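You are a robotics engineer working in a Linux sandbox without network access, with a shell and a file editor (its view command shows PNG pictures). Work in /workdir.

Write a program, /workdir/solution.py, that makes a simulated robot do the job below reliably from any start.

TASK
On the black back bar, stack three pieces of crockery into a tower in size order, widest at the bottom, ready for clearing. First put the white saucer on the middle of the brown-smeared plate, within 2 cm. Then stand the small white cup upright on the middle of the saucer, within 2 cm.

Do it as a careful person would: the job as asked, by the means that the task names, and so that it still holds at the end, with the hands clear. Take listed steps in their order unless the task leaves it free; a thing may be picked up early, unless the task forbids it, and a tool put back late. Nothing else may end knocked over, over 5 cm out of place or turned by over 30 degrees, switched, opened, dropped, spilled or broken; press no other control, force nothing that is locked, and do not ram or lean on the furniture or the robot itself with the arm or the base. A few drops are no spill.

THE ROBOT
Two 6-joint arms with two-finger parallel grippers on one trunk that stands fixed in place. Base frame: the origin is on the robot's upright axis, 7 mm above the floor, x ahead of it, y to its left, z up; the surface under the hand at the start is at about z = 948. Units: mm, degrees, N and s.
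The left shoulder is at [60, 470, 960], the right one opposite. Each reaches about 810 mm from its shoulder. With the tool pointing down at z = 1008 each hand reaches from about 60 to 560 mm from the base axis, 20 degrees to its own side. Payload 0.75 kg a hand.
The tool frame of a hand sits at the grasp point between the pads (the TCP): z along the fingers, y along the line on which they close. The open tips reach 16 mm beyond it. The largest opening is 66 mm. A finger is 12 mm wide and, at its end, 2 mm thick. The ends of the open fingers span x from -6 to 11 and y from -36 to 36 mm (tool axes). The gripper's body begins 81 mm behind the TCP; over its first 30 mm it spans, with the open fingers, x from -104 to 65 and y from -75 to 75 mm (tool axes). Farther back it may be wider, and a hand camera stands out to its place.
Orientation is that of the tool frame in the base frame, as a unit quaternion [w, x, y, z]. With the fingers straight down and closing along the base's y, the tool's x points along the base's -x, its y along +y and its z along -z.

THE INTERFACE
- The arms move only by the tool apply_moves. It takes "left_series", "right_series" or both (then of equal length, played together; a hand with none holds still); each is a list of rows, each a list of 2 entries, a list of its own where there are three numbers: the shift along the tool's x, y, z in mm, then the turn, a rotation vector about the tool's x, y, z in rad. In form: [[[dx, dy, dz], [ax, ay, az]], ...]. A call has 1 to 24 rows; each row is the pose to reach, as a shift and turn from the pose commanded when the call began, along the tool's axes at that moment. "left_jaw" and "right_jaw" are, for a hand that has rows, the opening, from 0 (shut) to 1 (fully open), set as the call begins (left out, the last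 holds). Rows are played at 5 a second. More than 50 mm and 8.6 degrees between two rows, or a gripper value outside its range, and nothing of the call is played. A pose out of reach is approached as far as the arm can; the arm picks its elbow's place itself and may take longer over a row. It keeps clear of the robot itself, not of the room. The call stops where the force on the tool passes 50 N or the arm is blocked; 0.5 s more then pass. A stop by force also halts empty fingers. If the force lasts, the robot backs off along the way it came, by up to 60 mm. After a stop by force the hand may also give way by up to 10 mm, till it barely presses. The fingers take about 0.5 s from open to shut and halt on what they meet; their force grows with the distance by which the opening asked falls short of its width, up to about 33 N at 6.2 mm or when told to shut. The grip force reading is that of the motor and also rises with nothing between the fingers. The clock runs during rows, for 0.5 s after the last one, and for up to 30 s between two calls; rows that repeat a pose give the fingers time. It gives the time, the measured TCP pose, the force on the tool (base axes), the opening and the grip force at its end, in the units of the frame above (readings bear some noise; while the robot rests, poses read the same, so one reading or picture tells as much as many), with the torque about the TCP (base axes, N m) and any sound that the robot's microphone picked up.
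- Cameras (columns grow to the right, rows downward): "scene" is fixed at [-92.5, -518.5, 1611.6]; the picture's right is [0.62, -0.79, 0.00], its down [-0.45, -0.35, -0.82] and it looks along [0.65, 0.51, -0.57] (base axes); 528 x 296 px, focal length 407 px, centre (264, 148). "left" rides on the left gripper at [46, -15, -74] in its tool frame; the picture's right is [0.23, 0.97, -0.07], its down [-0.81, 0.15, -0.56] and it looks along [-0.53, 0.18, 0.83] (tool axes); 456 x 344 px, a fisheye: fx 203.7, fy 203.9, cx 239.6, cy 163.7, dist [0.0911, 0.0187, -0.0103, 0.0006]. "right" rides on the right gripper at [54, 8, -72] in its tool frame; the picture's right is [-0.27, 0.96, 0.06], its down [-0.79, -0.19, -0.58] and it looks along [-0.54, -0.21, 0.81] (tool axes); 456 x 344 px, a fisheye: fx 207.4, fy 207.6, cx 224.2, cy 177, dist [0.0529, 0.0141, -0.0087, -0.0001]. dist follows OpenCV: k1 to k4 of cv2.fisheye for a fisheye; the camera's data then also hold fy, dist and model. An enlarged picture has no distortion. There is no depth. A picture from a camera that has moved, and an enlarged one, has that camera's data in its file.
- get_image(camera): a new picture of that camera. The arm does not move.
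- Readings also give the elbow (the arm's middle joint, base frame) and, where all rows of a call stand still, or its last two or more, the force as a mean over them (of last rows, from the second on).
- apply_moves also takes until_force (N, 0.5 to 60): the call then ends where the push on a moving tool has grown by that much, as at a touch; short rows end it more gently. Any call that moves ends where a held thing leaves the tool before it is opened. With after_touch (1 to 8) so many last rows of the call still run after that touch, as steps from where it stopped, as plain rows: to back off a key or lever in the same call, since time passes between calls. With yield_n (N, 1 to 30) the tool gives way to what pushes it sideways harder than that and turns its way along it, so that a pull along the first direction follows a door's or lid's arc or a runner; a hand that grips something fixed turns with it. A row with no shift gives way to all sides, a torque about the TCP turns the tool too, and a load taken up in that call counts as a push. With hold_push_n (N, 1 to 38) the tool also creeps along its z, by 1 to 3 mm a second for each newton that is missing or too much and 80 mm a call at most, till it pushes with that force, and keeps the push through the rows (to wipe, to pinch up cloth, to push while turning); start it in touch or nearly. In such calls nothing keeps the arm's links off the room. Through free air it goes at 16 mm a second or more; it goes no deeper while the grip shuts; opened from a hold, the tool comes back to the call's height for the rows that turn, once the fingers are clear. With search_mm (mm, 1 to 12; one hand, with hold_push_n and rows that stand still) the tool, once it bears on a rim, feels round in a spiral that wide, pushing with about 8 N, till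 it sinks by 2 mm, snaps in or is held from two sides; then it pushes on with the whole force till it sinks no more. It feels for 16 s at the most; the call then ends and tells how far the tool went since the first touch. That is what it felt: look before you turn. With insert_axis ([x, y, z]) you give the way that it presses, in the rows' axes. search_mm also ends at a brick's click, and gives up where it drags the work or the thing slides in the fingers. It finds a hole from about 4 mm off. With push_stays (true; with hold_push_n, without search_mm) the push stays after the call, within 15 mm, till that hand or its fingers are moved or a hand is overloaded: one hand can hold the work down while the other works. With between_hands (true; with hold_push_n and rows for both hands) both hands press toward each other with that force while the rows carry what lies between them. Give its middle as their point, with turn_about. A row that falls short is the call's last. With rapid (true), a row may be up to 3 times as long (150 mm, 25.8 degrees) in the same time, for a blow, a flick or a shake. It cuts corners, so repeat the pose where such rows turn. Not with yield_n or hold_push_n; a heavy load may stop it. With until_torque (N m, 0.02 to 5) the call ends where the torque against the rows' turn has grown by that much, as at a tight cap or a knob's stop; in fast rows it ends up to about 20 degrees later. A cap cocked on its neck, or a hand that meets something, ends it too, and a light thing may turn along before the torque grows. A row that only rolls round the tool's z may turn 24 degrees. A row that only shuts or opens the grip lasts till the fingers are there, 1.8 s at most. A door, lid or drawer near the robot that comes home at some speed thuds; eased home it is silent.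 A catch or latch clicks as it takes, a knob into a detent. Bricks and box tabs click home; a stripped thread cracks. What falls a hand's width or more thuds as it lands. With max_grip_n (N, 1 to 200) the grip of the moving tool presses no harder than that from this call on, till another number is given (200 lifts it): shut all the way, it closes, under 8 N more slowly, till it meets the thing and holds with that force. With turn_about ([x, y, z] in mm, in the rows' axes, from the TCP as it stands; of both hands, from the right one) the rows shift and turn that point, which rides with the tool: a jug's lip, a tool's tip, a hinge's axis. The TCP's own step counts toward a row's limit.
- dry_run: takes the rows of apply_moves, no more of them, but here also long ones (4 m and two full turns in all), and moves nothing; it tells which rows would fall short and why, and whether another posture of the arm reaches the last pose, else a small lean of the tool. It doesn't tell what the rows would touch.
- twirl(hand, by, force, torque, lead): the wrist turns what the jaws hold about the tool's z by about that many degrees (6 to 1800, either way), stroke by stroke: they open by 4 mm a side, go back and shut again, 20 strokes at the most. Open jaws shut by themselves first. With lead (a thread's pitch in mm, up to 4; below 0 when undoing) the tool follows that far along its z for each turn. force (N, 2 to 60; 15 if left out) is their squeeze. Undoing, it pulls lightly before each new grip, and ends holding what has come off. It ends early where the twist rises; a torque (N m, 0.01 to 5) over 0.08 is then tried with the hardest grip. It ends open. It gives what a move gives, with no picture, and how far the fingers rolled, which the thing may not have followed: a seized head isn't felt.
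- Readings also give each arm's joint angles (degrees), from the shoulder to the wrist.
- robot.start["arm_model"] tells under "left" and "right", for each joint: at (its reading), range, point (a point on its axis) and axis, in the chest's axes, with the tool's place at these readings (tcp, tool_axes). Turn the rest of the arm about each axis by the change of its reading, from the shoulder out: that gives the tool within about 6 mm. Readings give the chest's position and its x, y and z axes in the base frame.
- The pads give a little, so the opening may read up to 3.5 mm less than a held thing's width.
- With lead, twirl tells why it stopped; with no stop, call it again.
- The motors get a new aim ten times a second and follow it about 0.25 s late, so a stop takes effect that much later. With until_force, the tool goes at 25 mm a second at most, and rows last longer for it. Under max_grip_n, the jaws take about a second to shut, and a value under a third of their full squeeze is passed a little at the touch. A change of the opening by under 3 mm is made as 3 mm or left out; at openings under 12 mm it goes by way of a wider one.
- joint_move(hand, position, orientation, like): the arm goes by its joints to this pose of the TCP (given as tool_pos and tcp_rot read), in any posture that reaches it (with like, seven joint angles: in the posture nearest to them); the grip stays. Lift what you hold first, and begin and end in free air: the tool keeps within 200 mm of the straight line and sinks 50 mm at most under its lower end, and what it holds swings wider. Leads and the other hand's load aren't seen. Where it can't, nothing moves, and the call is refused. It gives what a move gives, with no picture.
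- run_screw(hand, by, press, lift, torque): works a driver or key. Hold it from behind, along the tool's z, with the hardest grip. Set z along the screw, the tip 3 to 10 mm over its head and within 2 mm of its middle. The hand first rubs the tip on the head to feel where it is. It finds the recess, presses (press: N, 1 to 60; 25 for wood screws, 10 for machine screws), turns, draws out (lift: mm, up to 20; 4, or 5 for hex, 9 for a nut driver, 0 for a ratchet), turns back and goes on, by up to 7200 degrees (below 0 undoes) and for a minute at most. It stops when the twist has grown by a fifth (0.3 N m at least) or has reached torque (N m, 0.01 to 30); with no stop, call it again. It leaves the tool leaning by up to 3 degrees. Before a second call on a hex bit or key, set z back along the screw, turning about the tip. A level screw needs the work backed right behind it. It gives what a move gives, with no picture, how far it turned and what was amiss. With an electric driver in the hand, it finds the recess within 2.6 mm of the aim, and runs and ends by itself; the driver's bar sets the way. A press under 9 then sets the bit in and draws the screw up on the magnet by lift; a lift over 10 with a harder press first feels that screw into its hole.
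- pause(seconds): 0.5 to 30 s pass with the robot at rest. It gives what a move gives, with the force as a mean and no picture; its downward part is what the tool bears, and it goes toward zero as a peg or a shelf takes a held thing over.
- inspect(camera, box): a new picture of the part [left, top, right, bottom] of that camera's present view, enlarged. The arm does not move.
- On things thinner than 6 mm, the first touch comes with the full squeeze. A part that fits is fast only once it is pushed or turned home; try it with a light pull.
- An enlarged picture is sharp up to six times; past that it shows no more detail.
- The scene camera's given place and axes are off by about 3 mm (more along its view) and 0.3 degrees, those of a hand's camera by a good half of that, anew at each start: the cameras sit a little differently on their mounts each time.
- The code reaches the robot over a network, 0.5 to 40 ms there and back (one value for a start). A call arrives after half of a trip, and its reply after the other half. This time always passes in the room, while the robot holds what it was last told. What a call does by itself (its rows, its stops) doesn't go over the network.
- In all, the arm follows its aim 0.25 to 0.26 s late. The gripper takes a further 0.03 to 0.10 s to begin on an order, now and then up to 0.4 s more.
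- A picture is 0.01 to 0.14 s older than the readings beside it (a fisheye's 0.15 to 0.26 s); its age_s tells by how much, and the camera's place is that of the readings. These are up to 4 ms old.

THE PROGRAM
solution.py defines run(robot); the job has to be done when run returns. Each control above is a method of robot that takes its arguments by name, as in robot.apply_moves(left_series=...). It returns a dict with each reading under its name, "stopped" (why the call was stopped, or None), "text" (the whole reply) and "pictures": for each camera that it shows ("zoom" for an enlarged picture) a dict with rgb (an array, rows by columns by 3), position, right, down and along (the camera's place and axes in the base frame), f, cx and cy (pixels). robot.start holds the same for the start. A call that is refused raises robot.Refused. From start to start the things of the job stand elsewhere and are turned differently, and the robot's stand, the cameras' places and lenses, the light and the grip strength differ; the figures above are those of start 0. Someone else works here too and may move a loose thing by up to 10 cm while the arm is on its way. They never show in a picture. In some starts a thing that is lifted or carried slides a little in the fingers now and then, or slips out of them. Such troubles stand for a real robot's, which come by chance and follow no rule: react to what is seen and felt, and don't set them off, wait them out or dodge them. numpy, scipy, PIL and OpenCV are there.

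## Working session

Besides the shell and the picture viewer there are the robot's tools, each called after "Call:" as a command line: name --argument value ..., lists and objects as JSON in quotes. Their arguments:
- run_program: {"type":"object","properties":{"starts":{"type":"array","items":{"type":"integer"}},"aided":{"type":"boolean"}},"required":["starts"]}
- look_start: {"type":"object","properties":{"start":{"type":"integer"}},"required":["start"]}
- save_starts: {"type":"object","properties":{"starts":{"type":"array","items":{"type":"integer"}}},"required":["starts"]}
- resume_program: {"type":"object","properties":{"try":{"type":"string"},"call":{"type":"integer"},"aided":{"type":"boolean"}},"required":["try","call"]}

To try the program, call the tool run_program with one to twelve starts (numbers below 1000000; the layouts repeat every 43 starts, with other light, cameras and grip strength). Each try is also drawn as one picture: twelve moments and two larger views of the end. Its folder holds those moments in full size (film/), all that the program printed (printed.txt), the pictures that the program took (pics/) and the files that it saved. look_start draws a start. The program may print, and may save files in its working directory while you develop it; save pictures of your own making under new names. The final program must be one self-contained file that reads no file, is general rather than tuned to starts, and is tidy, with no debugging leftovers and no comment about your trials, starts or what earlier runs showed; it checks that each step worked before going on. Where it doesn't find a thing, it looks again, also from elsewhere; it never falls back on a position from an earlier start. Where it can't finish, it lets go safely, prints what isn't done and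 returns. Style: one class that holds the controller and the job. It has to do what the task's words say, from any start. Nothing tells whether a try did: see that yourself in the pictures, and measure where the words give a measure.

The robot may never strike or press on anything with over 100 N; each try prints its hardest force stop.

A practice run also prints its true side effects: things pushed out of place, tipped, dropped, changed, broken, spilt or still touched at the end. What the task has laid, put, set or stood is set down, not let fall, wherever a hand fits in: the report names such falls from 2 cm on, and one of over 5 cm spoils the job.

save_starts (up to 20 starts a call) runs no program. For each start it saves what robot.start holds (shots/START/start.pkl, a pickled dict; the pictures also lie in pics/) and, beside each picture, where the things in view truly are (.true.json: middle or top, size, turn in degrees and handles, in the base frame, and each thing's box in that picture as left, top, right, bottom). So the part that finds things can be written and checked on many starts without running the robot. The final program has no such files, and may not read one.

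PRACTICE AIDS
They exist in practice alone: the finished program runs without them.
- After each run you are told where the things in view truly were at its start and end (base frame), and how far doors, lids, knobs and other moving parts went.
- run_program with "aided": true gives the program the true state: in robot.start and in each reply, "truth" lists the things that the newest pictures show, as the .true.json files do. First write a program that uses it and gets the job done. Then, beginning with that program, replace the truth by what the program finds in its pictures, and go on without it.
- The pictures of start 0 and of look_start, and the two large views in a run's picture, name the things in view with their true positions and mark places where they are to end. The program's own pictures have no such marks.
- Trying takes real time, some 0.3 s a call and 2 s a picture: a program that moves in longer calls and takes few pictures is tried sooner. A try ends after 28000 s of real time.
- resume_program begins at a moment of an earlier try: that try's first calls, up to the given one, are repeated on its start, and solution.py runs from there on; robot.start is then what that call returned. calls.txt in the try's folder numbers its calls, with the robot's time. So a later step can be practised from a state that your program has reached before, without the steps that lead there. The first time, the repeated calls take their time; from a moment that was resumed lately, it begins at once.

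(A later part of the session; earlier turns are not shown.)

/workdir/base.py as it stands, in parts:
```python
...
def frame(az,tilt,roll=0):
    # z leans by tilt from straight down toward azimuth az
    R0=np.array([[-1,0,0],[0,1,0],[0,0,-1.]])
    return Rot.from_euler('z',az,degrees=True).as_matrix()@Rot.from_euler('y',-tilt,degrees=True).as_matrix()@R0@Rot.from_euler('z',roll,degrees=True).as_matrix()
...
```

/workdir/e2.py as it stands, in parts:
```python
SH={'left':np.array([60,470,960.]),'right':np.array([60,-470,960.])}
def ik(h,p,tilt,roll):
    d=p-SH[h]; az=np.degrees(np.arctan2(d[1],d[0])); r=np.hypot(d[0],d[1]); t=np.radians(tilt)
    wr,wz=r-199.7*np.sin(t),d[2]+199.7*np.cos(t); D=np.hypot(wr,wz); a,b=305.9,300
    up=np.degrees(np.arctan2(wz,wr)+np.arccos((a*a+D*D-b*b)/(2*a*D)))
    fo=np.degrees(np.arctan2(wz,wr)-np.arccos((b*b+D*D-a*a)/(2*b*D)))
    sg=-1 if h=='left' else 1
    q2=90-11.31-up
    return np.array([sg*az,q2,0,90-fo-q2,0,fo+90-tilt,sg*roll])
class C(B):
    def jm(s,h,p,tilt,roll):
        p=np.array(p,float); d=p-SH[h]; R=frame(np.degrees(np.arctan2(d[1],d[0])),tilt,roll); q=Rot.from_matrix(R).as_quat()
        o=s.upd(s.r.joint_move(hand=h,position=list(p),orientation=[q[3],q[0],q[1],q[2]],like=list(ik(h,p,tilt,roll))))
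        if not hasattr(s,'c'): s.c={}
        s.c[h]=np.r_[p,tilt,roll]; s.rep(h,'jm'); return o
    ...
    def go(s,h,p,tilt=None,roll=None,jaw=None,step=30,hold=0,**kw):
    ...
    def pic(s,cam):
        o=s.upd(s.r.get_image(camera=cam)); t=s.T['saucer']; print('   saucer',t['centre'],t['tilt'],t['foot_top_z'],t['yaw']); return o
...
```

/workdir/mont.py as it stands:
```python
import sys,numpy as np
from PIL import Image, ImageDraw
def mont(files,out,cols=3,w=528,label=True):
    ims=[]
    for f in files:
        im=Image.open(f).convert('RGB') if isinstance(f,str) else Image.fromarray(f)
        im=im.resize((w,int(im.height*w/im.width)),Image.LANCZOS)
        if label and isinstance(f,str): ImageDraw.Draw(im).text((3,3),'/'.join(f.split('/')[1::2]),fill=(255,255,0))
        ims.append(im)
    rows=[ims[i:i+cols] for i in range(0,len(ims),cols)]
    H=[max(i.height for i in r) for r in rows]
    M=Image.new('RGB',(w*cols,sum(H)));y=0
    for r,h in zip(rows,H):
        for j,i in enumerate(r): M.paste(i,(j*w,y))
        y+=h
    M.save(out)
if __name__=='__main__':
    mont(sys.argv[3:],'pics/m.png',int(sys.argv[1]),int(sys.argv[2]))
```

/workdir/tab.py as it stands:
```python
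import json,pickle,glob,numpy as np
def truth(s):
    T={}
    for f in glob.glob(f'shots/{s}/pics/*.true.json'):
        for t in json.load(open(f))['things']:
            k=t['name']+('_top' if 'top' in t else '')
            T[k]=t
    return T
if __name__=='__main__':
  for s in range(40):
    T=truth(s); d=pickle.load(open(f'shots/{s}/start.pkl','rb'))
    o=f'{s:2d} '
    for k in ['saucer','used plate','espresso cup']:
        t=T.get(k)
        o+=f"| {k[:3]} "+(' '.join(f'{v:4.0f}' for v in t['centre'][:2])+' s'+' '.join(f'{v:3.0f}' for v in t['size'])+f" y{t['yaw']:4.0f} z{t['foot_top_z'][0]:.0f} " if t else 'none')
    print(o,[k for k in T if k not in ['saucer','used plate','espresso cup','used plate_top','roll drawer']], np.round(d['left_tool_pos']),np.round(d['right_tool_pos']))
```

View /workdir/pics/m.png

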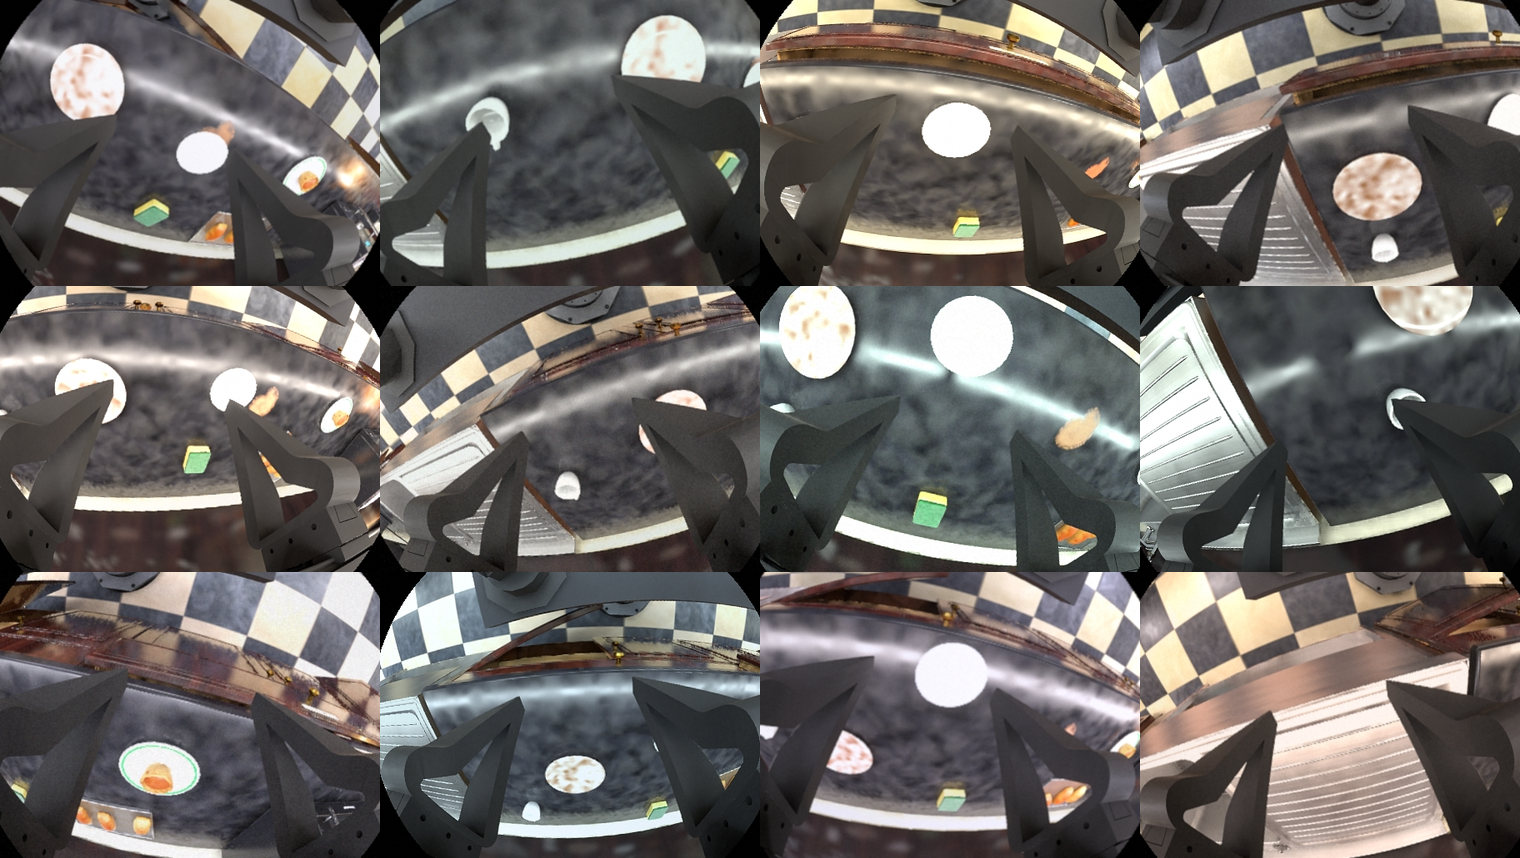

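```bash
cd /workdir; cat > vis.py <<'E'
import cv2
import numpy as np
from scipy import ndimage
from scipy.spatial.transform import Rotation

UP = np.array([0.0, 0.0, 1.0])
# Outer profiles (radius, height) of the set of crockery at scale 1; the scale is measured.
PROFILES = {
    "saucer": np.array([[34.0, 0.0], [60.0, 9.5], [60.0, 12.3]]),
    "plate": np.array([[50.0, 0.0], [84.8, 11.0], [84.8, 14.4]]),
    "cup": np.array([[19.0, 0.0], [27.0, 18.0], [31.0, 53.8]]),
}


def unit(v):
    v = np.asarray(v, float)
    return v / np.linalg.norm(v, axis=-1, keepdims=True)


def turn(rotvec):
    return Rotation.from_rotvec(rotvec).as_matrix()


def across(axis):
    """Two unit vectors at right angles to axis and to each other."""
    first = unit(np.cross([0.0, 1.0, 0.0] if abs(axis[1]) < 0.9 else [1.0, 0.0, 0.0], axis))
    return first, np.cross(axis, first)


def project(pic, points):
    """Pixels at which a picture shows points of the base frame."""
    d = np.asarray(points, float) - pic["position"]
    x, y, z = d @ pic["right"], d @ pic["down"], d @ pic["along"]
    if pic.get("model") == "fisheye":
        r = np.hypot(x, y) + 1e-9
        t = np.arctan2(r, z)
        gain = t * (1 + sum(k * np.minimum(t, 1.5) ** (2 * i + 2) for i, k in enumerate(pic["dist"]))) / r
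    else:
        gain = 1 / np.maximum(z, 1e-6)
    return np.stack([pic["cx"] - 0.5 + pic["f"] * gain * x,
                     pic["cy"] - 0.5 + pic.get("fy", pic["f"]) * gain * y], -1)


def rays(pic, pixels):
    """Unit lines of sight, in the base frame, of a picture's pixels."""
    pixels = np.asarray(pixels, float)
    x = (pixels[..., 0] + 0.5 - pic["cx"]) / pic["f"]
    y = (pixels[..., 1] + 0.5 - pic["cy"]) / pic.get("fy", pic["f"])
    z = np.ones_like(x)
    if pic.get("model") == "fisheye":
        r = np.hypot(x, y) + 1e-9
        t = r
        for _ in range(10):
            t = r / (1 + sum(k * np.minimum(t, 1.5) ** (2 * i + 2) for i, k in enumerate(pic["dist"])))
        x, y, z = x / r * np.sin(t), y / r * np.sin(t), np.cos(t)
    return unit(x[..., None] * pic["right"] + y[..., None] * pic["down"] + z[..., None] * pic["along"])


def sample(image, pixels):
    """Values of a one-channel image between its pixels; nan outside."""
    return ndimage.map_coordinates(image, [pixels[..., 1], pixels[..., 0]], order=1, cval=np.nan)


def channel(pic, name):
    """'white' is high on clean china only, 'bright' on smeared china too."""
    if name not in pic:
        rgb = cv2.GaussianBlur(np.asarray(pic["rgb"], np.float32), (0, 0), 0.6)
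        pic["white"], pic["bright"] = rgb.min(2), rgb.max(2)
        pic["red"], pic["green"], pic["blue"] = rgb[..., 0], rgb[..., 1], rgb[..., 2]
    return pic[name]


def circle(piece, radius, height, count=48):
    """Points on a ring about a piece's axis; radius and height are at scale 1."""
    a, b = across(piece["axis"])
    t = np.arange(count)[:, None] * 2 * np.pi / count
    return piece["foot"] + piece["scale"] * (height * piece["axis"] + radius * (np.cos(t) * a + np.sin(t) * b))


def surface(piece):
    return np.vstack([circle(piece, r, h, 72) for r, h in PROFILES[piece["kind"]]])


def make_piece(kind, foot, scale, axis=UP):
    return {"kind": kind, "foot": np.array(foot, float), "scale": float(scale), "axis": unit(axis)}


def fit_outline(pic, guess, slack, reach, count=72):
    """Fit a piece's outline to the bright-to-dark edges of a picture.

    slack: how far (sideways mm, height mm, lean degrees, scale) the piece may be from the guess.
    reach: how far from the guessed outline edges are sought, in mm.
    """
    image = channel(pic, "bright" if guess["kind"] == "plate" else "white")
    eye = np.asarray(pic["position"], float)
    top = PROFILES[guess["kind"]][-1, 1]
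    pivot = guess["foot"] + guess["axis"] * top * guess["scale"]
    view = unit(pivot - eye)
    plane = np.array(across(view))
    lean = np.array(across(guess["axis"]))
    sigma = np.array([slack[0], slack[0], slack[1], np.radians(slack[2]), np.radians(slack[2]), slack[3]])

    def piece_at(x):
        x = x * sigma
        axis, scale = unit(guess["axis"] + x[3:5] @ lean), guess["scale"] + x[5]
        return make_piece(guess["kind"], pivot + x[:3] - axis * top * scale, scale, axis)

    def flat(x):
        d = surface(piece_at(x)) - eye
        return d @ plane.T / np.maximum(d @ view, 5.0)[:, None]

    def pixels(points):
        return project(pic, eye + 100 * (view + points @ plane))

    x = np.zeros(6)
    pixel = 1e-3 / max(np.sqrt(abs(np.linalg.det(pixels(1e-3 * np.eye(2)) - pixels(np.zeros(2))))), 1e-3)
    width = float(np.clip(reach / np.linalg.norm(pivot - eye) / pixel, 3.0, 80.0))
    widths = [width, width] + [w for w in width * 0.55 ** np.arange(1, 7) if w > 3] + [3.0, 3.0]
    for width in widths:
        hull = cv2.convexHull((flat(x) * 1e3).astype(np.float32))[:, 0].astype(float) / 1e3
        sides = np.roll(hull, -1, 0) - hull
        lengths = np.linalg.norm(sides, axis=1)
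        ends = np.cumsum(lengths)
        at = (np.arange(count) + 0.5) / count * ends[-1]
        i = np.searchsorted(ends, at)
        points = hull[i] + sides[i] * (1 - (ends[i] - at) / lengths[i])[:, None]
        normals = unit(sides[i][:, ::-1] * [1, -1])
        steps = np.arange(-np.ceil(width) - 2, np.ceil(width) + 2.1, 0.5)
        lines = sample(image, pixels(points[:, None] + normals[:, None] * (steps * pixel)[:, None]))
        drop = np.nan_to_num(lines[:, :-6] - lines[:, 6:] + lines[:, 2:-4] - lines[:, 4:-2]) / 1.5
        steps = steps[3:-3]
        j = np.argmax((drop * (1 - 0.5 * (steps / width) ** 2))[:, 1:-1], 1) + 1
        rows = np.arange(count)
        before, peak, after = drop[rows, j - 1], drop[rows, j], drop[rows, j + 1]
        offset = steps[j] + 0.25 * np.clip((after - before) / np.maximum(2 * peak - before - after, 1e-3), -2, 2)
        strong = peak > max(14.0, 0.3 * np.percentile(peak, 75))
        edge = (points * normals).sum(1) + offset * pixel

        def misfit(x):
            return ((flat(x) @ normals.T).max(0) - edge) / pixel

        for tolerance in np.array([0.6, 0.3, 0.15]) * width:
            r = misfit(x)
            slope = np.stack([(misfit(x + 0.01 * e) - r) / 0.01 for e in np.eye(6)], 1)
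            weight = strong / (1 + (r / tolerance) ** 2) ** 2 / (0.5 * width) ** 2
            x = x - np.linalg.solve(slope.T * weight @ slope + np.eye(6), slope.T @ (weight * r) + x)
            x = np.clip(x, -5, 5)
    size = ends[-1] / pixel / (2 * np.pi)
    hits = strong & (abs(misfit(x)) < 0.5 + 0.012 * size)
    return dict(piece_at(x), support=hits.mean(), size=size, strain=np.abs(x).max(), hits=hits,
                contrast=np.median(peak[hits]) if hits.any() else 0.0, outline=pixels(points), res=misfit(x))
E
cat > dev.py <<'E'
import json,glob,pickle,numpy as np,cv2,time
from PIL import Image
from tab import truth
from mont import mont
np.set_printoptions(suppress=True,linewidth=200,precision=2)
def load(f):
    c=json.load(open(f[:-4]+'.json'))
    c={k:(np.array(v) if isinstance(v,list) else v) for k,v in c.items()}
    c['rgb']=np.array(Image.open(f).convert('RGB')); return c
def start(s): return pickle.load(open(f'shots/{s}/start.pkl','rb'))
NAMES={'saucer':'saucer','plate':'used plate','cup':'espresso cup'}
def draw(pic,fits,z=2):
    im=cv2.resize(pic['rgb'],None,fx=z,fy=z,interpolation=cv2.INTER_CUBIC)
    for f in fits:
        for p,h in zip(f['outline'],f['hits']):
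            if np.abs(p).max()<3000: cv2.circle(im,tuple(int(v) for v in (p+.5)*z),2,(0,200,0) if h else (255,0,0),-1)
    return im
E
cat > t1.py <<'E'
from dev import *; from vis import *
ims=[]
for f in sorted(glob.glob('runs/004_start11/pics/*left.png')):
    p=load(f); g=make_piece('saucer',[501,322,876],159/170); t=time.time()
    r=fit_outline(p,g,(15,10,5,1e-4),20)
    print(f[-12:],r['foot']-g['foot'],np.degrees(r['axis'][:2]),round(r['support'],2),round(r['size']),round(time.time()-t,2), p['position'])
    ims.append(draw(p,[r]))
ims=ims[2:12:4]
for n,k,c in ((1,'saucer',[559,239,863]),(2,'cup',[616,-206,863]),(3,'plate',[550,-22,863])):
    p=load(f'runs/003_start2/pics/00{n}_zoom.png'); g=make_piece(k,c,157/170)
    r=fit_outline(p,g,(15,.01,.01,.05),15); print(k,r['foot']-g['foot'],r['scale']/g['scale'],r['support']); ims.append(draw(p,[r]))
    if k=='cup': ims[-1]=draw(p,[r],5)[400:1100,900:2150]
mont(ims,'pics/m.png')
E
python3 t1.py
```

```text
000_left.png [-8.18 -1.15 -1.69] [ 1.71 -1.17] 0.9 42 0.04 [ 371.1  333.7 1148.5]
007_left.png [ 1.42  2.58 -6.83] [-0.66 -6.12] 1.0 60 0.05 [388.4 407.4 997.5]
010_left.png [ 1.8   1.04 -6.19] [-0.37 -5.8 ] 1.0 60 0.05 [382.2 410.7 966.8]
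023_left.png [ 1.33 -1.6  -6.5 ] [-0.49 -5.8 ] 0.92 57 0.05 [373.4 413.3 948.3]
034_left.png [ 1.18 -3.05 -6.48] [-0.45 -5.94] 0.92 58 0.05 [375.4 412.  926.2]
037_left.png [ 2.52 -3.24 -4.99] [-0.58 -5.96] 0.94 60 0.05 [382.4 409.5 930.8]
039_left.png [ 4.06 -2.07 -5.74] [-0.49 -5.93] 0.85 65 0.05 [392.8 406.3 932.7]
041_left.png [ 3.31 -1.77 -5.27] [-0.48 -5.88] 0.85 68 0.05 [397.4 404.4 933.1]
044_left.png [ 3.74 -1.18 -5.17] [-0.45 -5.89] 0.83 70 0.05 [401.6 403.2 933.7]
046_left.png [ 4.24 -1.06 -5.58] [-0.56 -5.78] 0.83 73 0.05 [406.3 401.6 933.8]
048_left.png [ 3.83 -0.65 -4.88] [-0.55 -5.77] 0.82 76 0.05 [410.8 400.2 933.4]
051_left.png [ 0.57  0.14 -3.84] [ 0.09 -5.74] 0.65 79 0.05 [411.2 400.3 933.6]
055_left.png [ 2.71  2.97 -2.53] [-0.46 -5.77] 0.86 72 0.05 [409.7 399.5 983.7]
saucer [-9.08 -1.87  0.06] 0.9949661502489809 1.0
cup [-11.79  -2.41  -0.08] 1.0015303314526722 0.625
plate [-10.19  -1.35   0.11] 0.9914811744748857 1.0
```

View /workdir/pics/m.png

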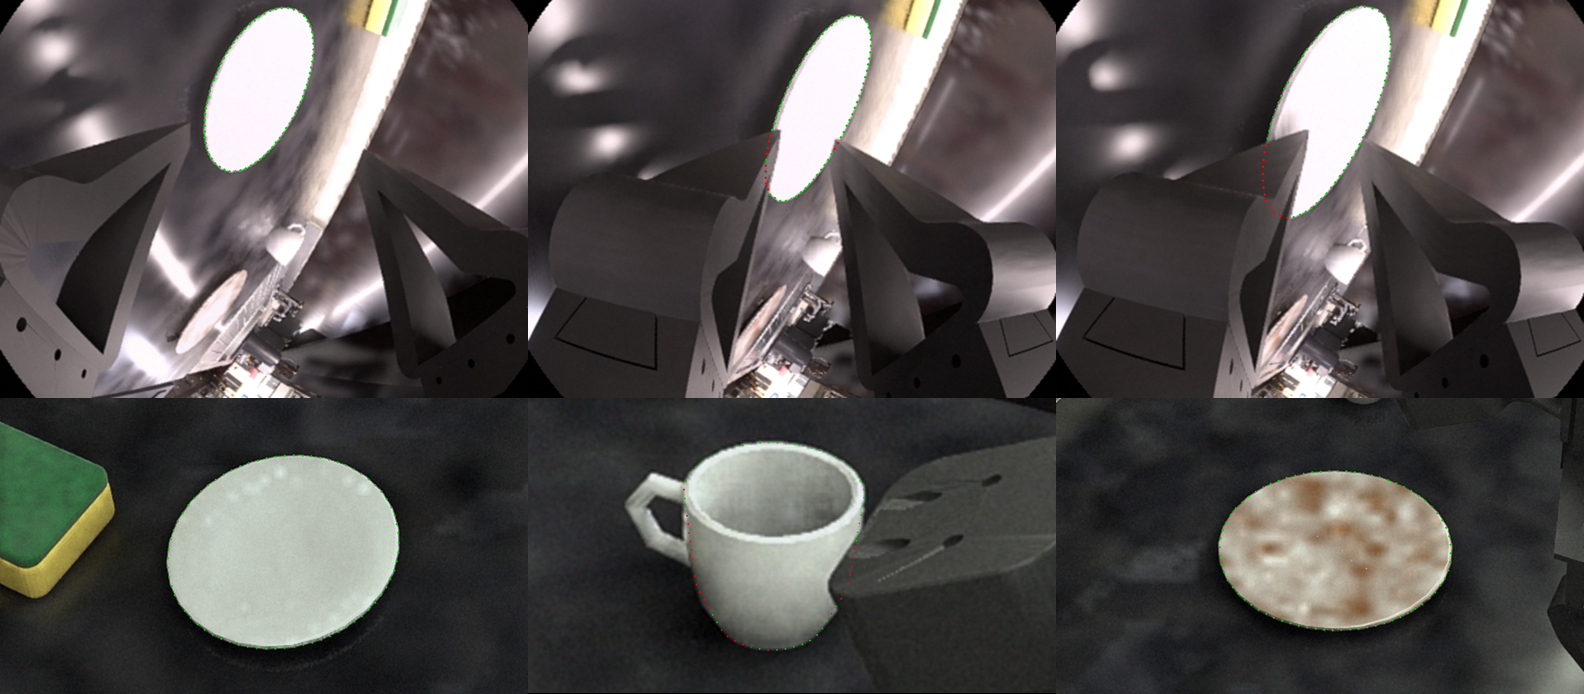

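```bash
cd /workdir; sed -n '1,/^def run/p' e2.py | sed '$d' > mot.py; cat > e3.py <<'E'
def fk(h,q):
    sg=-1 if h=='left' else 1
    up=np.radians(90-11.31-q[1]); fo=90-q[3]-q[1]; tilt=fo+90-q[5]; t=np.radians(tilt); fo=np.radians(fo); az=np.radians(sg*q[0])
    r=305.9*np.cos(up)+300*np.cos(fo)+199.7*np.sin(t); z=305.9*np.sin(up)+300*np.sin(fo)-199.7*np.cos(t)
    return SH[h]+[r*np.cos(az),r*np.sin(az),z],tilt,sg*q[6]
def run(robot):
    b=C(robot); b.rep=lambda *a:None
    z=b.T['saucer']['foot_top_z'][0]; L=[]
    for h,r,roll in (('left',380,90),('right',620,0)):
        sg=-1 if h=='left' else 1; a=np.radians(sg*(20 if r<500 else 45))
        p=SH[h]+[r*np.cos(a),r*np.sin(a),0]; p[2]=z+170
        b.jm(h,p,40,roll); q=ik(h,p,40,roll)
        for k,d in enumerate([3,1,0,-.2,-.2,-.2,-.2,-.2,-.2,-.4,-.4,-1,0,-3,.5,.5,.5,.5,.5,-.5,.5,-1,1,-2,2]):
            q=q+d*np.array([1,1,0,-1,0,1,1]); o=b.go(h,*fk(h,q))
            L.append(np.r_[d,np.array(o[h+'_joint angles'])-q,o[h+'_wrist_force'],np.array(o[h+'_tool_pos'])-fk(h,o[h+'_joint angles'])[0]])
    np.save('L.npy',L)
E
cat base.py mot.py e3.py > solution.py
```

```text
(no output)
```

Call:
run_program --starts '[1,8,20]' --aided true

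```text
start 1: the program ran to its end; ended at 42 s after 52 calls; force stops 0; side effects: none; picture: runs/005_start1/film.png
truly, at the start (base frame, mm): saucer middle [388.0, 208.0, 934.0], turned 130.0 degrees; used plate top [521.0, -93.0, 935.0], turned 47.0 degrees; espresso cup middle [532.0, -253.0, 955.0], turned -10.0 degrees; used plate middle [521.0, -93.0, 935.0], turned -133.0 degrees; roll drawer middle [498.0, 100.0, 787.0], slid to 0.0 (shut 0.0, open 366.0)
truly, at the end (base frame, mm): saucer middle [388.0, 208.0, 934.0], turned 130.0 degrees; used plate top [521.0, -93.0, 935.0], turned 47.0 degrees; espresso cup middle [532.0, -253.0, 955.0], turned -10.0 degrees; used plate middle [521.0, -93.0, 935.0], turned -133.0 degrees; roll drawer middle [498.0, 100.0, 787.0], slid to 0.0 (shut 0.0, open 366.0); sponge middle [739.0, 260.0, 944.0]
truly, parts that move: roll drawer slides from 0 (shut) to 366 (open) mm: 0 at the start, 0 to 0 on the way, 0 at the end

start 8: the program ran to its end; ended at 42 s after 52 calls; force stops 0; side effects: none; picture: runs/005_start8/film.png
truly, at the start (base frame, mm): saucer middle [469.0, 191.0, 836.0], turned 105.0 degrees; used plate top [607.0, -60.0, 836.0], turned 68.0 degrees; espresso cup middle [507.0, -215.0, 854.0], turned -15.0 degrees; used plate middle [607.0, -60.0, 836.0], turned -112.0 degrees; roll drawer middle [375.0, 46.0, 705.0], slid to 47.4 (shut 0.0, open 325.0)
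truly, at the end (base frame, mm): saucer middle [469.0, 191.0, 836.0], turned 105.0 degrees; used plate top [607.0, -60.0, 836.0], turned 68.0 degrees; espresso cup middle [507.0, -215.0, 854.0], turned -15.0 degrees; used plate middle [607.0, -60.0, 836.0], turned -112.0 degrees; roll drawer middle [375.0, 46.0, 705.0], slid to 47.4 (shut 0.0, open 325.0); sausage roll middle [632.0, 531.0, 849.0], turned -45.0 degrees; chicken pie middle [442.0, 678.0, 853.0], turned -28.0 degrees; pie plate middle [442.0, 678.0, 836.0], turned -28.0 degrees; sausage roll middle [693.0, 592.0, 849.0], turned -45.0 degrees; savoury tray middle [693.0, 592.0, 836.0], turned -45.0 degrees; sponge middle [815.0, 190.0, 845.0]
truly, parts that move: roll drawer slides from 0 (shut) to 325 (open) mm: 47.4 at the start, 47.4 to 47.4 on the way, 47.4 at the end

start 20: the program ran to its end; ended at 42 s after 52 calls; force stops 0; side effects: none; picture: runs/005_start20/film.png
truly, at the start (base frame, mm): saucer middle [399.0, 245.0, 866.0], turned 129.0 degrees; used plate top [481.0, 1.0, 867.0], turned 52.0 degrees; espresso cup middle [342.0, -176.0, 886.0], turned -15.0 degrees; used plate middle [481.0, 1.0, 867.0], turned -128.0 degrees; roll drawer middle [428.0, 93.0, 731.0], slid to 49.4 (shut 0.0, open 339.0); sponge middle [648.0, 243.0, 876.0]
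truly, at the end (base frame, mm): saucer middle [399.0, 245.0, 866.0], turned 129.0 degrees; used plate top [481.0, 1.0, 867.0], turned 52.0 degrees; espresso cup middle [342.0, -176.0, 886.0], turned -15.0 degrees; used plate middle [481.0, 1.0, 867.0], turned -128.0 degrees; sponge middle [648.0, 243.0, 876.0]; roll drawer middle [428.0, 93.0, 731.0], slid to 49.4 (shut 0.0, open 339.0); sausage roll middle [806.0, 500.0, 881.0], turned -15.0 degrees
truly, parts that move: roll drawer slides from 0 (shut) to 339 (open) mm: 49.4 at the start, 49.4 to 49.4 on the way, 49.4 at the end
```

```bash
cd /workdir; python3 -c "
import numpy as np
np.set_printoptions(suppress=True,linewidth=200,precision=2)
L=np.load('runs/005_start1/L.npy')
print(np.c_[L[:25,[0,1,2,4,6,7]],L[25:,[1,2,4,6,7]]])
for s in (1,8,20):
    L=np.load(f'runs/005_start{s}/L.npy')
    for o in (0,25):
        a,b=L[o+2,[1,2,4,6,7]],L[o+13,[1,2,4,6,7]]
        print(s,o,'mean',(a+b)/2,'half',(b-a)/2,L[o+2,8:11],L[o+13,8:11],L[o:o+25,11:].mean(0))
"
```

```text
[[ 3.   -0.3  -0.03  0.91 -0.18 -0.3  -0.1   0.49  0.37  0.34  0.1 ]
 [ 1.   -0.1   0.17  0.81 -0.18  0.2  -0.1   0.19  1.17 -0.36 -0.2 ]
 [ 0.    0.    0.27  0.71 -0.18  0.3   0.    0.19  1.17 -0.46 -0.2 ]
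 [-0.2   0.1   0.47  0.51  0.12  0.3   0.1   0.59  0.47  0.14  0.  ]
 [-0.2   0.1   0.67  0.31  0.32  0.1   0.1   0.79  0.27  0.34  0.  ]
 [-0.2   0.1   0.87  0.11  0.22 -0.2   0.1   0.99  0.07  0.54 -0.1 ]
 [-0.2  -0.    1.07 -0.09  0.42 -0.2   0.1   1.19 -0.13  0.74 -0.1 ]
 [-0.2  -0.    1.27 -0.19  0.42 -0.4   0.2   1.39 -0.43  0.74  0.  ]
 [-0.2   0.1   1.47 -0.29  0.52 -0.1   0.2   1.59 -0.63  0.94 -0.1 ]
 [-0.4   0.1   1.67 -0.29  0.42 -0.2   0.3   1.99 -0.13  0.54  0.3 ]
 [-0.4   0.2   1.77 -0.39  0.72  0.1   0.2   2.39  0.17  0.24  0.1 ]
 [-1.    0.3   1.57 -0.29  0.62  0.4   0.2   2.79  0.17  0.14  0.4 ]
 [ 0.    0.3   1.57 -0.29  0.62  0.4   0.2   2.59  0.47 -0.06  0.4 ]
 [-3.   -0.    1.27  0.01  0.22 -0.4   0.    2.89 -0.13  0.34 -0.2 ]
 [ 0.5  -0.1   0.77  0.51 -0.18 -0.1  -0.2   2.39  0.47 -0.16 -0.3 ]
 [ 0.5  -0.3   0.27  0.91 -0.38 -0.2  -0.1   1.89  0.97 -0.36 -0.1 ]
 [ 0.5   0.1  -0.13  0.91 -0.28  0.5  -0.1   1.39  0.27  0.34  0.1 ]
 [ 0.5  -0.1  -0.13  0.81 -0.08 -0.4  -0.2   0.89  0.77 -0.16 -0.3 ]
 [ 0.5  -0.2  -0.03  0.91 -0.08 -0.3   0.    0.39  0.87 -0.06 -0.1 ]
 [-0.5   0.1   0.47  0.31  0.42 -0.3   0.2   0.89  0.17  0.34  0.  ]
 [ 0.5  -0.2   0.07  0.81 -0.08 -0.3  -0.2   0.39  0.67 -0.26 -0.3 ]
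 [-1.    0.5   0.97 -0.19  0.42  0.5   0.    1.39 -0.03  0.44 -0.3 ]
 [ 1.   -0.3   0.07  0.71 -0.08 -0.2  -0.2   0.39  0.67  0.14 -0.3 ]
 [-2.    0.4   1.47 -0.29  0.52  0.5   0.3   2.39  0.07  0.24  0.3 ]
 [ 2.   -0.2  -0.03  0.81 -0.18 -0.2  -0.1   0.49  1.07 -0.36 -0.1 ]]
1 0 mean [-0.    0.77  0.36  0.02 -0.05] half [-0.    0.5  -0.35  0.2  -0.35] [-9.6  6.7 -7.8] [12.2 -4.   6.4] [-0.31  0.36 -0.19]
1 25 mean [ 0.    1.54  0.52 -0.06 -0.2 ] half [ 0.    1.35 -0.65  0.4   0.  ] [-9.2 -9.3 -2.8] [20.4 19.3  7.7] [-0.14 -0.29  0.39]
8 0 mean [0.25 0.88 0.25 0.17 0.75] half [ 0.25  0.75 -0.35  0.2   0.35] [-9.4  5.3 -3.5] [11.3 -3.8  1.6] [-0.21  0.43  0.03]
8 25 mean [ 0.1   1.67  0.25  0.08 -0.05] half [ 0.2   1.2  -0.65  0.45  0.05] [-13.  -16.6  -4. ] [16.1 16.   1.8] [ 0.07 -0.44  0.32]
20 0 mean [0.3  0.82 0.19 0.34 0.65] half [ 0.1   0.75 -0.45  0.05  0.05] [-10.1   6.3  -5.6] [11.7 -5.2  4.5] [-0.16  0.53 -0.07]
20 25 mean [0.1  1.64 0.2  0.21 0.15] half [ 0.1   1.   -0.25  0.3   0.05] [-15.3 -17.1  -5.1] [17.3 17.   4.2] [ 0.19 -0.6   0.06]
```

```bash
cd /workdir; cat > arm.py <<'E'


HANDS = ("left", "right")
FULL_OPENING = 66.0
TIP = 16.0


class CrockeryStacker:
    def __init__(self, robot):
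        self.robot = robot
        self.now = robot.start
        self.shoulder, self.command, self.target = {}, {}, {}
        for hand in HANDS:
            model = robot.start["arm_model"][hand]
            joints = np.array([model["point"][i] for i in (1, 3, 5)] + [model["tcp"]], float)
            self.shoulder[hand] = joints[0] + robot.start["chest position"]
            self.links = np.linalg.norm(np.diff(joints, axis=0), axis=1)
            self.command[hand] = self.tool(hand)
        self.way = {hand: np.zeros(4, int) for hand in HANDS}
        self.trim = {hand: np.zeros((2, 4)) for hand in HANDS}

    # ---- arm model

    def tool(self, hand):
        """The TCP's position and axes as last read."""
        w, x, y, z = self.now[hand + "_tcp_rot"]
        return np.array(self.now[hand + "_tool_pos"], float), Rotation.from_quat([x, y, z, w]).as_matrix()

    def axes(self, hand, pose):
        """Tool axes of a pose (x, y, z, tilt away from the shoulder, roll, swing out of the arm's plane)."""
        d = pose[:3] - self.shoulder[hand]
        heading = np.degrees(np.arctan2(d[1], d[0])) + pose[5]
        return Rotation.from_euler("ZYZ", [heading, 180 - pose[3], pose[4]], degrees=True).as_matrix()

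    def posture(self, hand, position, axes):
        """Waist, shoulder, elbow and wrist angles (degrees, upward positive) and the joints' places."""
        upper, fore, last = self.links
        shoulder, wrist = self.shoulder[hand], position - last * axes[:, 2]
        d = wrist - shoulder
        out, span = unit(d * [1, 1, 0]), min(np.linalg.norm(d), upper + fore - 0.1)
        rise = np.arctan2(d[2], d @ out)
        first = rise + np.arccos((upper ** 2 + span ** 2 - fore ** 2) / (2 * upper * span))
        second = rise - np.arccos((fore ** 2 + span ** 2 - upper ** 2) / (2 * fore * span))
        third = np.arctan2(axes[2, 2], axes[:, 2] @ out)
        elbow = shoulder + upper * (np.cos(first) * out + np.sin(first) * UP)
        angles = np.degrees([np.arctan2(d[1], d[0]), first, second - first, third - second])
        return angles, [shoulder, shoulder, elbow, wrist], np.cross(out, UP)

    def lead(self, hand, position, axes):
        """The command that brings the soft joints to a pose, each from the side it comes from."""
        _, pivots, hinge = self.posture(hand, position, axes)
        load = np.linalg.norm((position - self.shoulder[hand])[:2]) / 500
        band = np.array([[-0.15, -0.1 * load, -0.2, -0.15], [0.15, 2.0 * load, 0.65, 0.4]]) + self.trim[hand]
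        extra = np.radians(band[self.way[hand], range(4)])
        for j in (3, 2, 1, 0):
            bend = turn((hinge if j else UP) * extra[j])
            position, axes = pivots[j] + bend @ (position - pivots[j]), bend @ axes
        return position, axes

    def aim(self, hand, point, up, tool_point, tool_up, swing):
        """The pose that lays a point and a direction of the tool on a point and a direction of the room."""
        pose = np.r_[point, 0.0, 0.0, swing]
        for _ in range(5):
            pose[3:5] = 90.0, 0.0
            pose[3] = np.degrees(np.arccos(-tool_up[2]) - np.arctan2(up @ self.axes(hand, pose)[:, 2], up[2]))
            seen = up @ self.axes(hand, pose)
            pose[4] = np.degrees(np.angle(complex(*seen[:2]) / complex(*tool_up[:2])))
            pose[:3] = point - self.axes(hand, pose) @ tool_point
        return pose

    # ---- motion

    def play(self, hand, goals, opening=None, **options):
        """Send commanded poses as rows; False if the robot stopped early."""
        path = [self.command[hand]]
        for position, axes in goals:
            start, start_axes = path[-1]
            twist = Rotation.from_matrix(start_axes.T @ axes).as_rotvec()
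            parts = int(max(np.linalg.norm(position - start) / 45, np.linalg.norm(twist) / np.radians(7.0))) + 1
            path += [(start + (position - start) * i / parts, start_axes @ turn(twist * i / parts))
                     for i in range(1, parts + 1)]
        if opening is not None:
            options[hand + "_jaw"] = float(np.clip(opening / FULL_OPENING, 0, 1))
        for first in range(1, len(path), 20):
            start, start_axes = self.command[hand]
            chunk = path[first:first + 20]
            options[hand + "_series"] = [[((position - start) @ start_axes).tolist(),
                                          Rotation.from_matrix(start_axes.T @ axes).as_rotvec().tolist()]
                                         for position, axes in chunk]
            self.now = self.robot.apply_moves(**options)
            if self.now["stopped"]:
                self.command[hand] = self.tool(hand)
                return False
            self.command[hand] = chunk[-1]
        return True

    def move(self, hand, pose, step=25.0, opening=None, free=True, **options):
        """Move in a line to a pose, step mm a row; in free air, learn how far the joints lag."""
        start = self.target[hand]
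        count = int(max(np.linalg.norm(pose[:3] - start[:3]) / step, np.abs(pose[3:] - start[3:]).max() * 5 / step)) + 1
        begin = angles = self.posture(hand, *self.tool(hand))[0]
        goals = []
        for i in range(1, count + 1):
            between = start + (pose - start) * i / count
            axes = self.axes(hand, between)
            wanted = self.posture(hand, between[:3], axes)[0]
            moving = abs(wanted - angles) > 0.12
            self.way[hand] = np.where(moving, wanted > angles, self.way[hand])
            angles = np.where(moving, wanted, angles)
            goals.append(self.lead(hand, between[:3], axes))
        done = self.play(hand, goals + goals[-1:], opening, **options)
        self.target[hand] = np.array(pose, float)
        if not done:
            self.target[hand][:3] = self.tool(hand)[0]
        elif free:
            reached = self.posture(hand, *self.tool(hand))[0]
            error = np.clip(wanted - reached, -1, 1) * (abs(wanted - begin) > 0.12)
            self.trim[hand][self.way[hand], range(4)] += 0.5 * error
            self.trim[hand] = np.clip(self.trim[hand], -1.2, 1.2)
        return done

    def jaws(self, hand, opening, rows=3, **options):
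        return self.play(hand, [self.command[hand]] * rows, opening, **options)

    def jump(self, hand, pose):
        """Go to a pose in free air by the joints, which also fixes the commanded pose."""
        axes = self.axes(hand, pose)
        x, y, z, w = Rotation.from_matrix(axes).as_quat()
        self.now = self.robot.joint_move(hand=hand, position=pose[:3].tolist(), orientation=[w, x, y, z],
                                         like=self.now[hand + "_joint angles"])
        self.command[hand], self.target[hand] = (pose[:3].copy(), axes), pose.copy()
E
cat > e4.py <<'E'
NAMES={'saucer':'saucer','plate':'used plate','cup':'espresso cup'}
class D(CrockeryStacker):
    T={}
    def tr(s,o):
        for t in o.get('truth') or []:
            if 'centre' in t: s.T[t['name']]=t
    def true(s,k):
        t=s.T[NAMES[k]]; sc=s.T['used plate']['size'][0]/170; c=np.array(t['centre']); c[2]=t['foot_top_z'][0]
        if k=='cup': c[:2]-=10.85*sc*np.array([np.cos(np.radians(t['yaw'])),np.sin(np.radians(t['yaw']))])
        return make_piece(k,c,sc)
    def move(s,h,pose,*a,**k):
        d=super().move(h,pose,*a,**k); p,R=s.tool(h); o=s.now
        print(' mv',pose.round(0),'e',(p-pose[:3]).round(1),'q',o[h+'_joint angles'][4:6],'F',o[h+'_wrist_force'],'w',o[h+'_grip_width'],o['stopped'] or ''); return d
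    def see(s,h,g,slack=(15,10,5,1e-4),reach=20):
        o=s.robot.get_image(camera=h); s.tr(o); r=fit_outline(o['pictures'][h],g,slack,reach); t=s.T[NAMES[g['kind']]]; p,R=s.tool(h)
        print('see',g['kind'],r['foot'].round(1),np.degrees(r['axis'][:2]).round(1),'sup',round(r['support'],2),'tool',((r['foot']-p)@R).round(1),(r['axis']@R).round(2),'true',t['centre'],t['tilt'],t['foot_top_z'],'w',s.now[h+'_grip_width']); return r
    def zoom(s,P):
        c=s.robot.start['pictures']['scene']; u=project(c,P); w=130*c['f']/((P-c['position'])@c['along'])
        s.tr(s.robot.inspect(camera='scene',box=[int(v) for v in np.clip([u[0]-w,u[1]-w*.56,u[0]+w,u[1]+w*.56],0,[528,296,528,296])]))
    def held(s,h,loc,g):
        p,R=s.tool(h); return make_piece(g['kind'],p+R@loc[0],g['scale'],R@loc[1])
    def loc(s,h,g):
        p,R=s.tool(h); return (g['foot']-p)@R,g['axis']@R
def sh(p,v): return p+np.r_[v,0,0,0]
def run(robot):
    np.set_printoptions(suppress=True,linewidth=200)
    b=D(robot); b.tr(robot.start); S,P,C=[b.true(k) for k in NAMES]; k=S['scale']; z=S['foot'][2]
    for h in HANDS: b.jump(h,np.r_[300,b.shoulder[h][1],max(z+200,1150),0,0,0])
    h='left'; side=-1; t=np.radians(50); tu=np.array([0,side*np.sin(t),-np.cos(t)]); G=22; tip=np.array([0,-side*(G/2+2),TIP])
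    def at(S,ins,hh):
        d=(S['foot']-b.shoulder[h])*[1,1,0]; n=S['axis']; d=unit(d-UP*(d@n)/n[2])
        return b.aim(h,S['foot']-d*(60*k-ins)+n*hh,n,tip,tu,0)
    b.move(h,at(S,-15,120)); b.move(h,at(S,-20,40),opening=G); S=b.see(h,S)
    b.move(h,at(S,-15,12),10); S=b.see(h,S)
    for hh in (4,1,-2,-4): b.move(h,at(S,-8-hh/2,hh),4,free=False)
    b.see(h,S)
    for ins in (6,12,16): b.move(h,at(S,ins,-3),3,free=False); S1=b.see(h,S)
    b.zoom(S['foot'])
    b.jaws(h,0,5); S=b.see(h,S1,(8,8,10,1e-4),12); b.zoom(S['foot']); L=b.loc(h,S)
    b.move(h,sh(b.target[h],UP*45),6); S=b.see(h,b.held(h,L,S),(8,8,10,1e-4),12); L=b.loc(h,S); b.zoom(S['foot'])
    def over(P,hh):
        a=L[1]; t=min(np.arccos(-a[2]),np.radians(58)); tu=np.r_[unit(a[:2])*np.sin(t),-np.cos(t)]
        return b.aim(h,P['foot']+P['axis']*(7*k+hh),P['axis'],L[0],tu,0)
    P['axis']=S1['axis']
    b.move(h,over(P,35),12); S=b.see(h,b.held(h,L,S),(4,4,4,1e-4),5); P=b.see(h,P)
    for hh in (20,12,8,5,2): b.move(h,over(P,hh),4,free=hh>10)
    b.see(h,P);b.zoom(P['foot'])
    b.jaws(h,14,4); b.see(h,P); b.zoom(P['foot'])
    d=unit(b.tool(h)[1][:,2]*[1,1,0])
    b.move(h,sh(b.target[h],-d*30+UP*10),3,free=False); b.see(h,P)
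    b.move(h,sh(b.target[h],-d*20+UP*50),10,opening=66); b.see(h,P); b.zoom(P['foot'])
    b.move(h,sh(b.target[h],UP*80)); b.move(h,np.r_[300,b.shoulder[h][1],max(z+200,1150),0,0,0])
    h='right'; t=np.radians(55); tu=np.array([-np.sin(t),0,-np.cos(t)])
    def cat(C,back,hh):
        d=(C['foot']-b.shoulder[h])*[1,1,0]; n=C['axis']; d=unit(d-UP*(d@n)/n[2])
        return b.aim(h,C['foot']-d*back+n*(32*k+hh),n,np.array([0,0,4.]),tu,0)
    b.move(h,cat(C,70,130)); b.move(h,cat(C,70,45)); C=b.see(h,C)
    b.move(h,cat(C,55,10),10); C=b.see(h,C)
    b.move(h,cat(C,30,0),5); C=b.see(h,C)
    b.move(h,cat(C,0,0),4); C=b.see(h,C,(4,4,4,1e-4),5); b.jaws(h,0,6,max_grip_n=20); C=b.see(h,C,(4,4,4,1e-4),5); L=b.loc(h,C); b.zoom(C['foot'])
    b.move(h,sh(b.target[h],UP*40),6); C=b.see(h,b.held(h,L,C),(4,4,4,1e-4),5); L=b.loc(h,C)
    P=b.true('plate'); P['axis']=C['axis']
    def cover(P,hh): return b.aim(h,P['foot']+P['axis']*(12*k+hh),P['axis'],L[0],L[1],0)
    b.move(h,cover(P,30),12); b.see(h,b.held(h,L,C),(4,4,4,1e-4),5); P=b.see(h,P)
    for hh in (15,8,5,2,0,-2): b.move(h,cover(P,hh),4,free=hh>10)
    b.see(h,b.held(h,L,C),(4,4,4,1e-4),5)
    b.jaws(h,66); C=b.see(h,b.held(h,L,C),(4,4,4,1e-4),5)
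    d=unit(b.tool(h)[1][:,2]*[1,1,0])
    b.move(h,sh(b.target[h],-d*60+UP*20),5); b.see(h,C); b.move(h,sh(b.target[h],-d*20+UP*50),10); b.see(h,C); b.zoom(P['foot'])
E
cat vis.py arm.py e4.py > solution.py
```

```text
(no output)
```

Call:
run_program --starts '[1]' --aided true

```text
start 1: the program ran to its end; ended at 85 s after 78 calls; force stops 0; side effects: used plate was pushed out of place; picture: runs/006_start1/film.png
truly, at the start (base frame, mm): saucer middle [388.0, 208.0, 934.0], turned 130.0 degrees; used plate top [521.0, -93.0, 935.0], turned 47.0 degrees; espresso cup middle [532.0, -253.0, 955.0], turned -10.0 degrees; used plate middle [521.0, -93.0, 935.0], turned -133.0 degrees; roll drawer middle [498.0, 100.0, 787.0], slid to 0.0 (shut 0.0, open 366.0)
truly, at the end (base frame, mm): saucer middle [532.0, -91.0, 934.0], turned 118.0 degrees; used plate top [612.0, -196.0, 936.0], turned 74.0 degrees; espresso cup middle [461.0, -287.0, 955.0], turned -12.0 degrees; used plate middle [612.0, -196.0, 936.0], turned -106.0 degrees
truly, parts that move: roll drawer slides from 0 (shut) to 366 (open) mm: 0 at the start, 0 to 0 on the way, 0 at the end
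] [-0.83 -0.03 -0.56] true [470.0, -287.0, 955.0] 31 [907.0, 1002.0] w 66.0
 mv [ 509. -233.  983.   54.    1.    0.] e [-0.1  0.4 -2.1] q [-0.4, 5.5] F [-12.4, -5.7, -1.0] w 66.0 
see cup [ 510.3 -230.5  948.6] [ 1.4 -0.7] sup 0.01 tool [24.9  0.7 21.2] [-0.82 -0.01 -0.58] true [470.0, -286.0, 955.0] 31 [907.0, 1002.0] w 66.0
see cup [ 510.3 -231.3  949.4] [ 1.5 -0.4] sup 0.03 tool [25.1 -0.8 19.9] [-0.82 -0.   -0.57] true [461.0, -287.0, 955.0] 0 [928.0, 982.0] w 0.0
 mv [ 509. -233. 1023.   54.    1.    0.] e [ 0.7 -1.5 -0.7] q [-0.6, 13.0] F [2.3, -0.6, -9.0] w 0.0 
see cup [ 510.8 -233.3  990.1] [ 1.3 -0.8] sup 0.07 tool [25.2 -0.  20.6] [-0.82 -0.01 -0.58] true [461.0, -287.0, 955.0] 0 [928.0, 982.0] w 0.0
 mv [ 612. -198.  999.   54.    1.    0.] e [-0.9  0.4 -3.3] q [0.7, 16.7] F [-15.7, -7.5, -1.3] w 0.0 
see cup [ 611.6 -196.5  964.3] [ 1.7 -0.7] sup 0.01 tool [25.  -0.2 19.8] [-0.82 -0.01 -0.57] true [461.0, -287.0, 955.0] 0 [928.0, 982.0] w 0.0
see plate [ 611.2 -196.8  925.6] [0.1 1.6] sup 0.36 tool [56.5 -1.  42.2] [-0.81  0.04 -0.58] true [612.0, -196.0, 936.0] 2 [925.0, 947.0] w 0.0
 mv [ 609. -196.  985.   54.   -2.    0.] e [ 0.6 -0.2 -1.1] q [0.3, 14.8] F [0.8, 1.4, 6.2] w 0.0 
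 mv [ 609. -196.  978.   54.   -2.    0.] e [ 0.2  0.  -1.3] q [0.5, 13.8] F [2.2, 1.2, 5.8] w 0.0 
 mv [ 609. -196.  975.   54.   -2.    0.] e [-0.3 -0.  -1.7] q [0.6, 13.2] F [1.0, -0.1, 6.7] w 0.0 
 mv [ 609. -196.  972.   54.   -2.    0.] e [-0.2  0.1 -0.7] q [0.6, 12.8] F [1.5, 0.0, 7.4] w 0.0 
 mv [ 609. -196.  970.   54.   -2.    0.] e [-0.1  0.4 -0.9] q [0.6, 12.5] F [3.0, 0.2, 5.8] w 0.0 
 mv [ 609. -196.  968.   54.   -2.    0.] e [-0.   0.5 -0.8] q [0.6, 12.2] F [2.4, 0.6, 6.1] w 0.0 
see cup [ 609.3 -195.1  934.9] [1.1 1.3] sup 0.03 tool [25.7  1.8 19.5] [-0.82 -0.02 -0.57] true [461.0, -287.0, 955.0] 0 [928.0, 982.0] w 0.0
see cup [ 610.8 -195.8  934. ] [0.3 1.3] sup 0.04 tool [25.2  1.6 20.7] [-0.82 -0.02 -0.58] true [461.0, -287.0, 955.0] 0 [928.0, 982.0] w 66.0
 mv [ 555. -223.  988.   54.   -2.    0.] e [-1.3  2.  -1. ] q [1.6, 9.3] F [15.1, 8.9, -1.3] w 66.0 
see cup [ 608.6 -196.4  930.7] [-0.3  2.3] sup 0.29 tool [10.5 -2.2 81.4] [-0.82  0.01 -0.58] true [461.0, -287.0, 955.0] 0 [928.0, 982.0] w 66.0
 mv [ 538. -232. 1038.   54.   -2.    0.] e [-0.  -0.4  0.4] q [0.5, 17.3] F [2.2, 0.2, -9.5] w 66.0 
see cup [ 607.9 -199.   932.3] [0.5 1.8] sup 0.1 tool [ 40.   -0.4 125.4] [-0.82 -0.   -0.57] true [461.0, -287.0, 955.0] 0 [928.0, 982.0] w 66.0
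```

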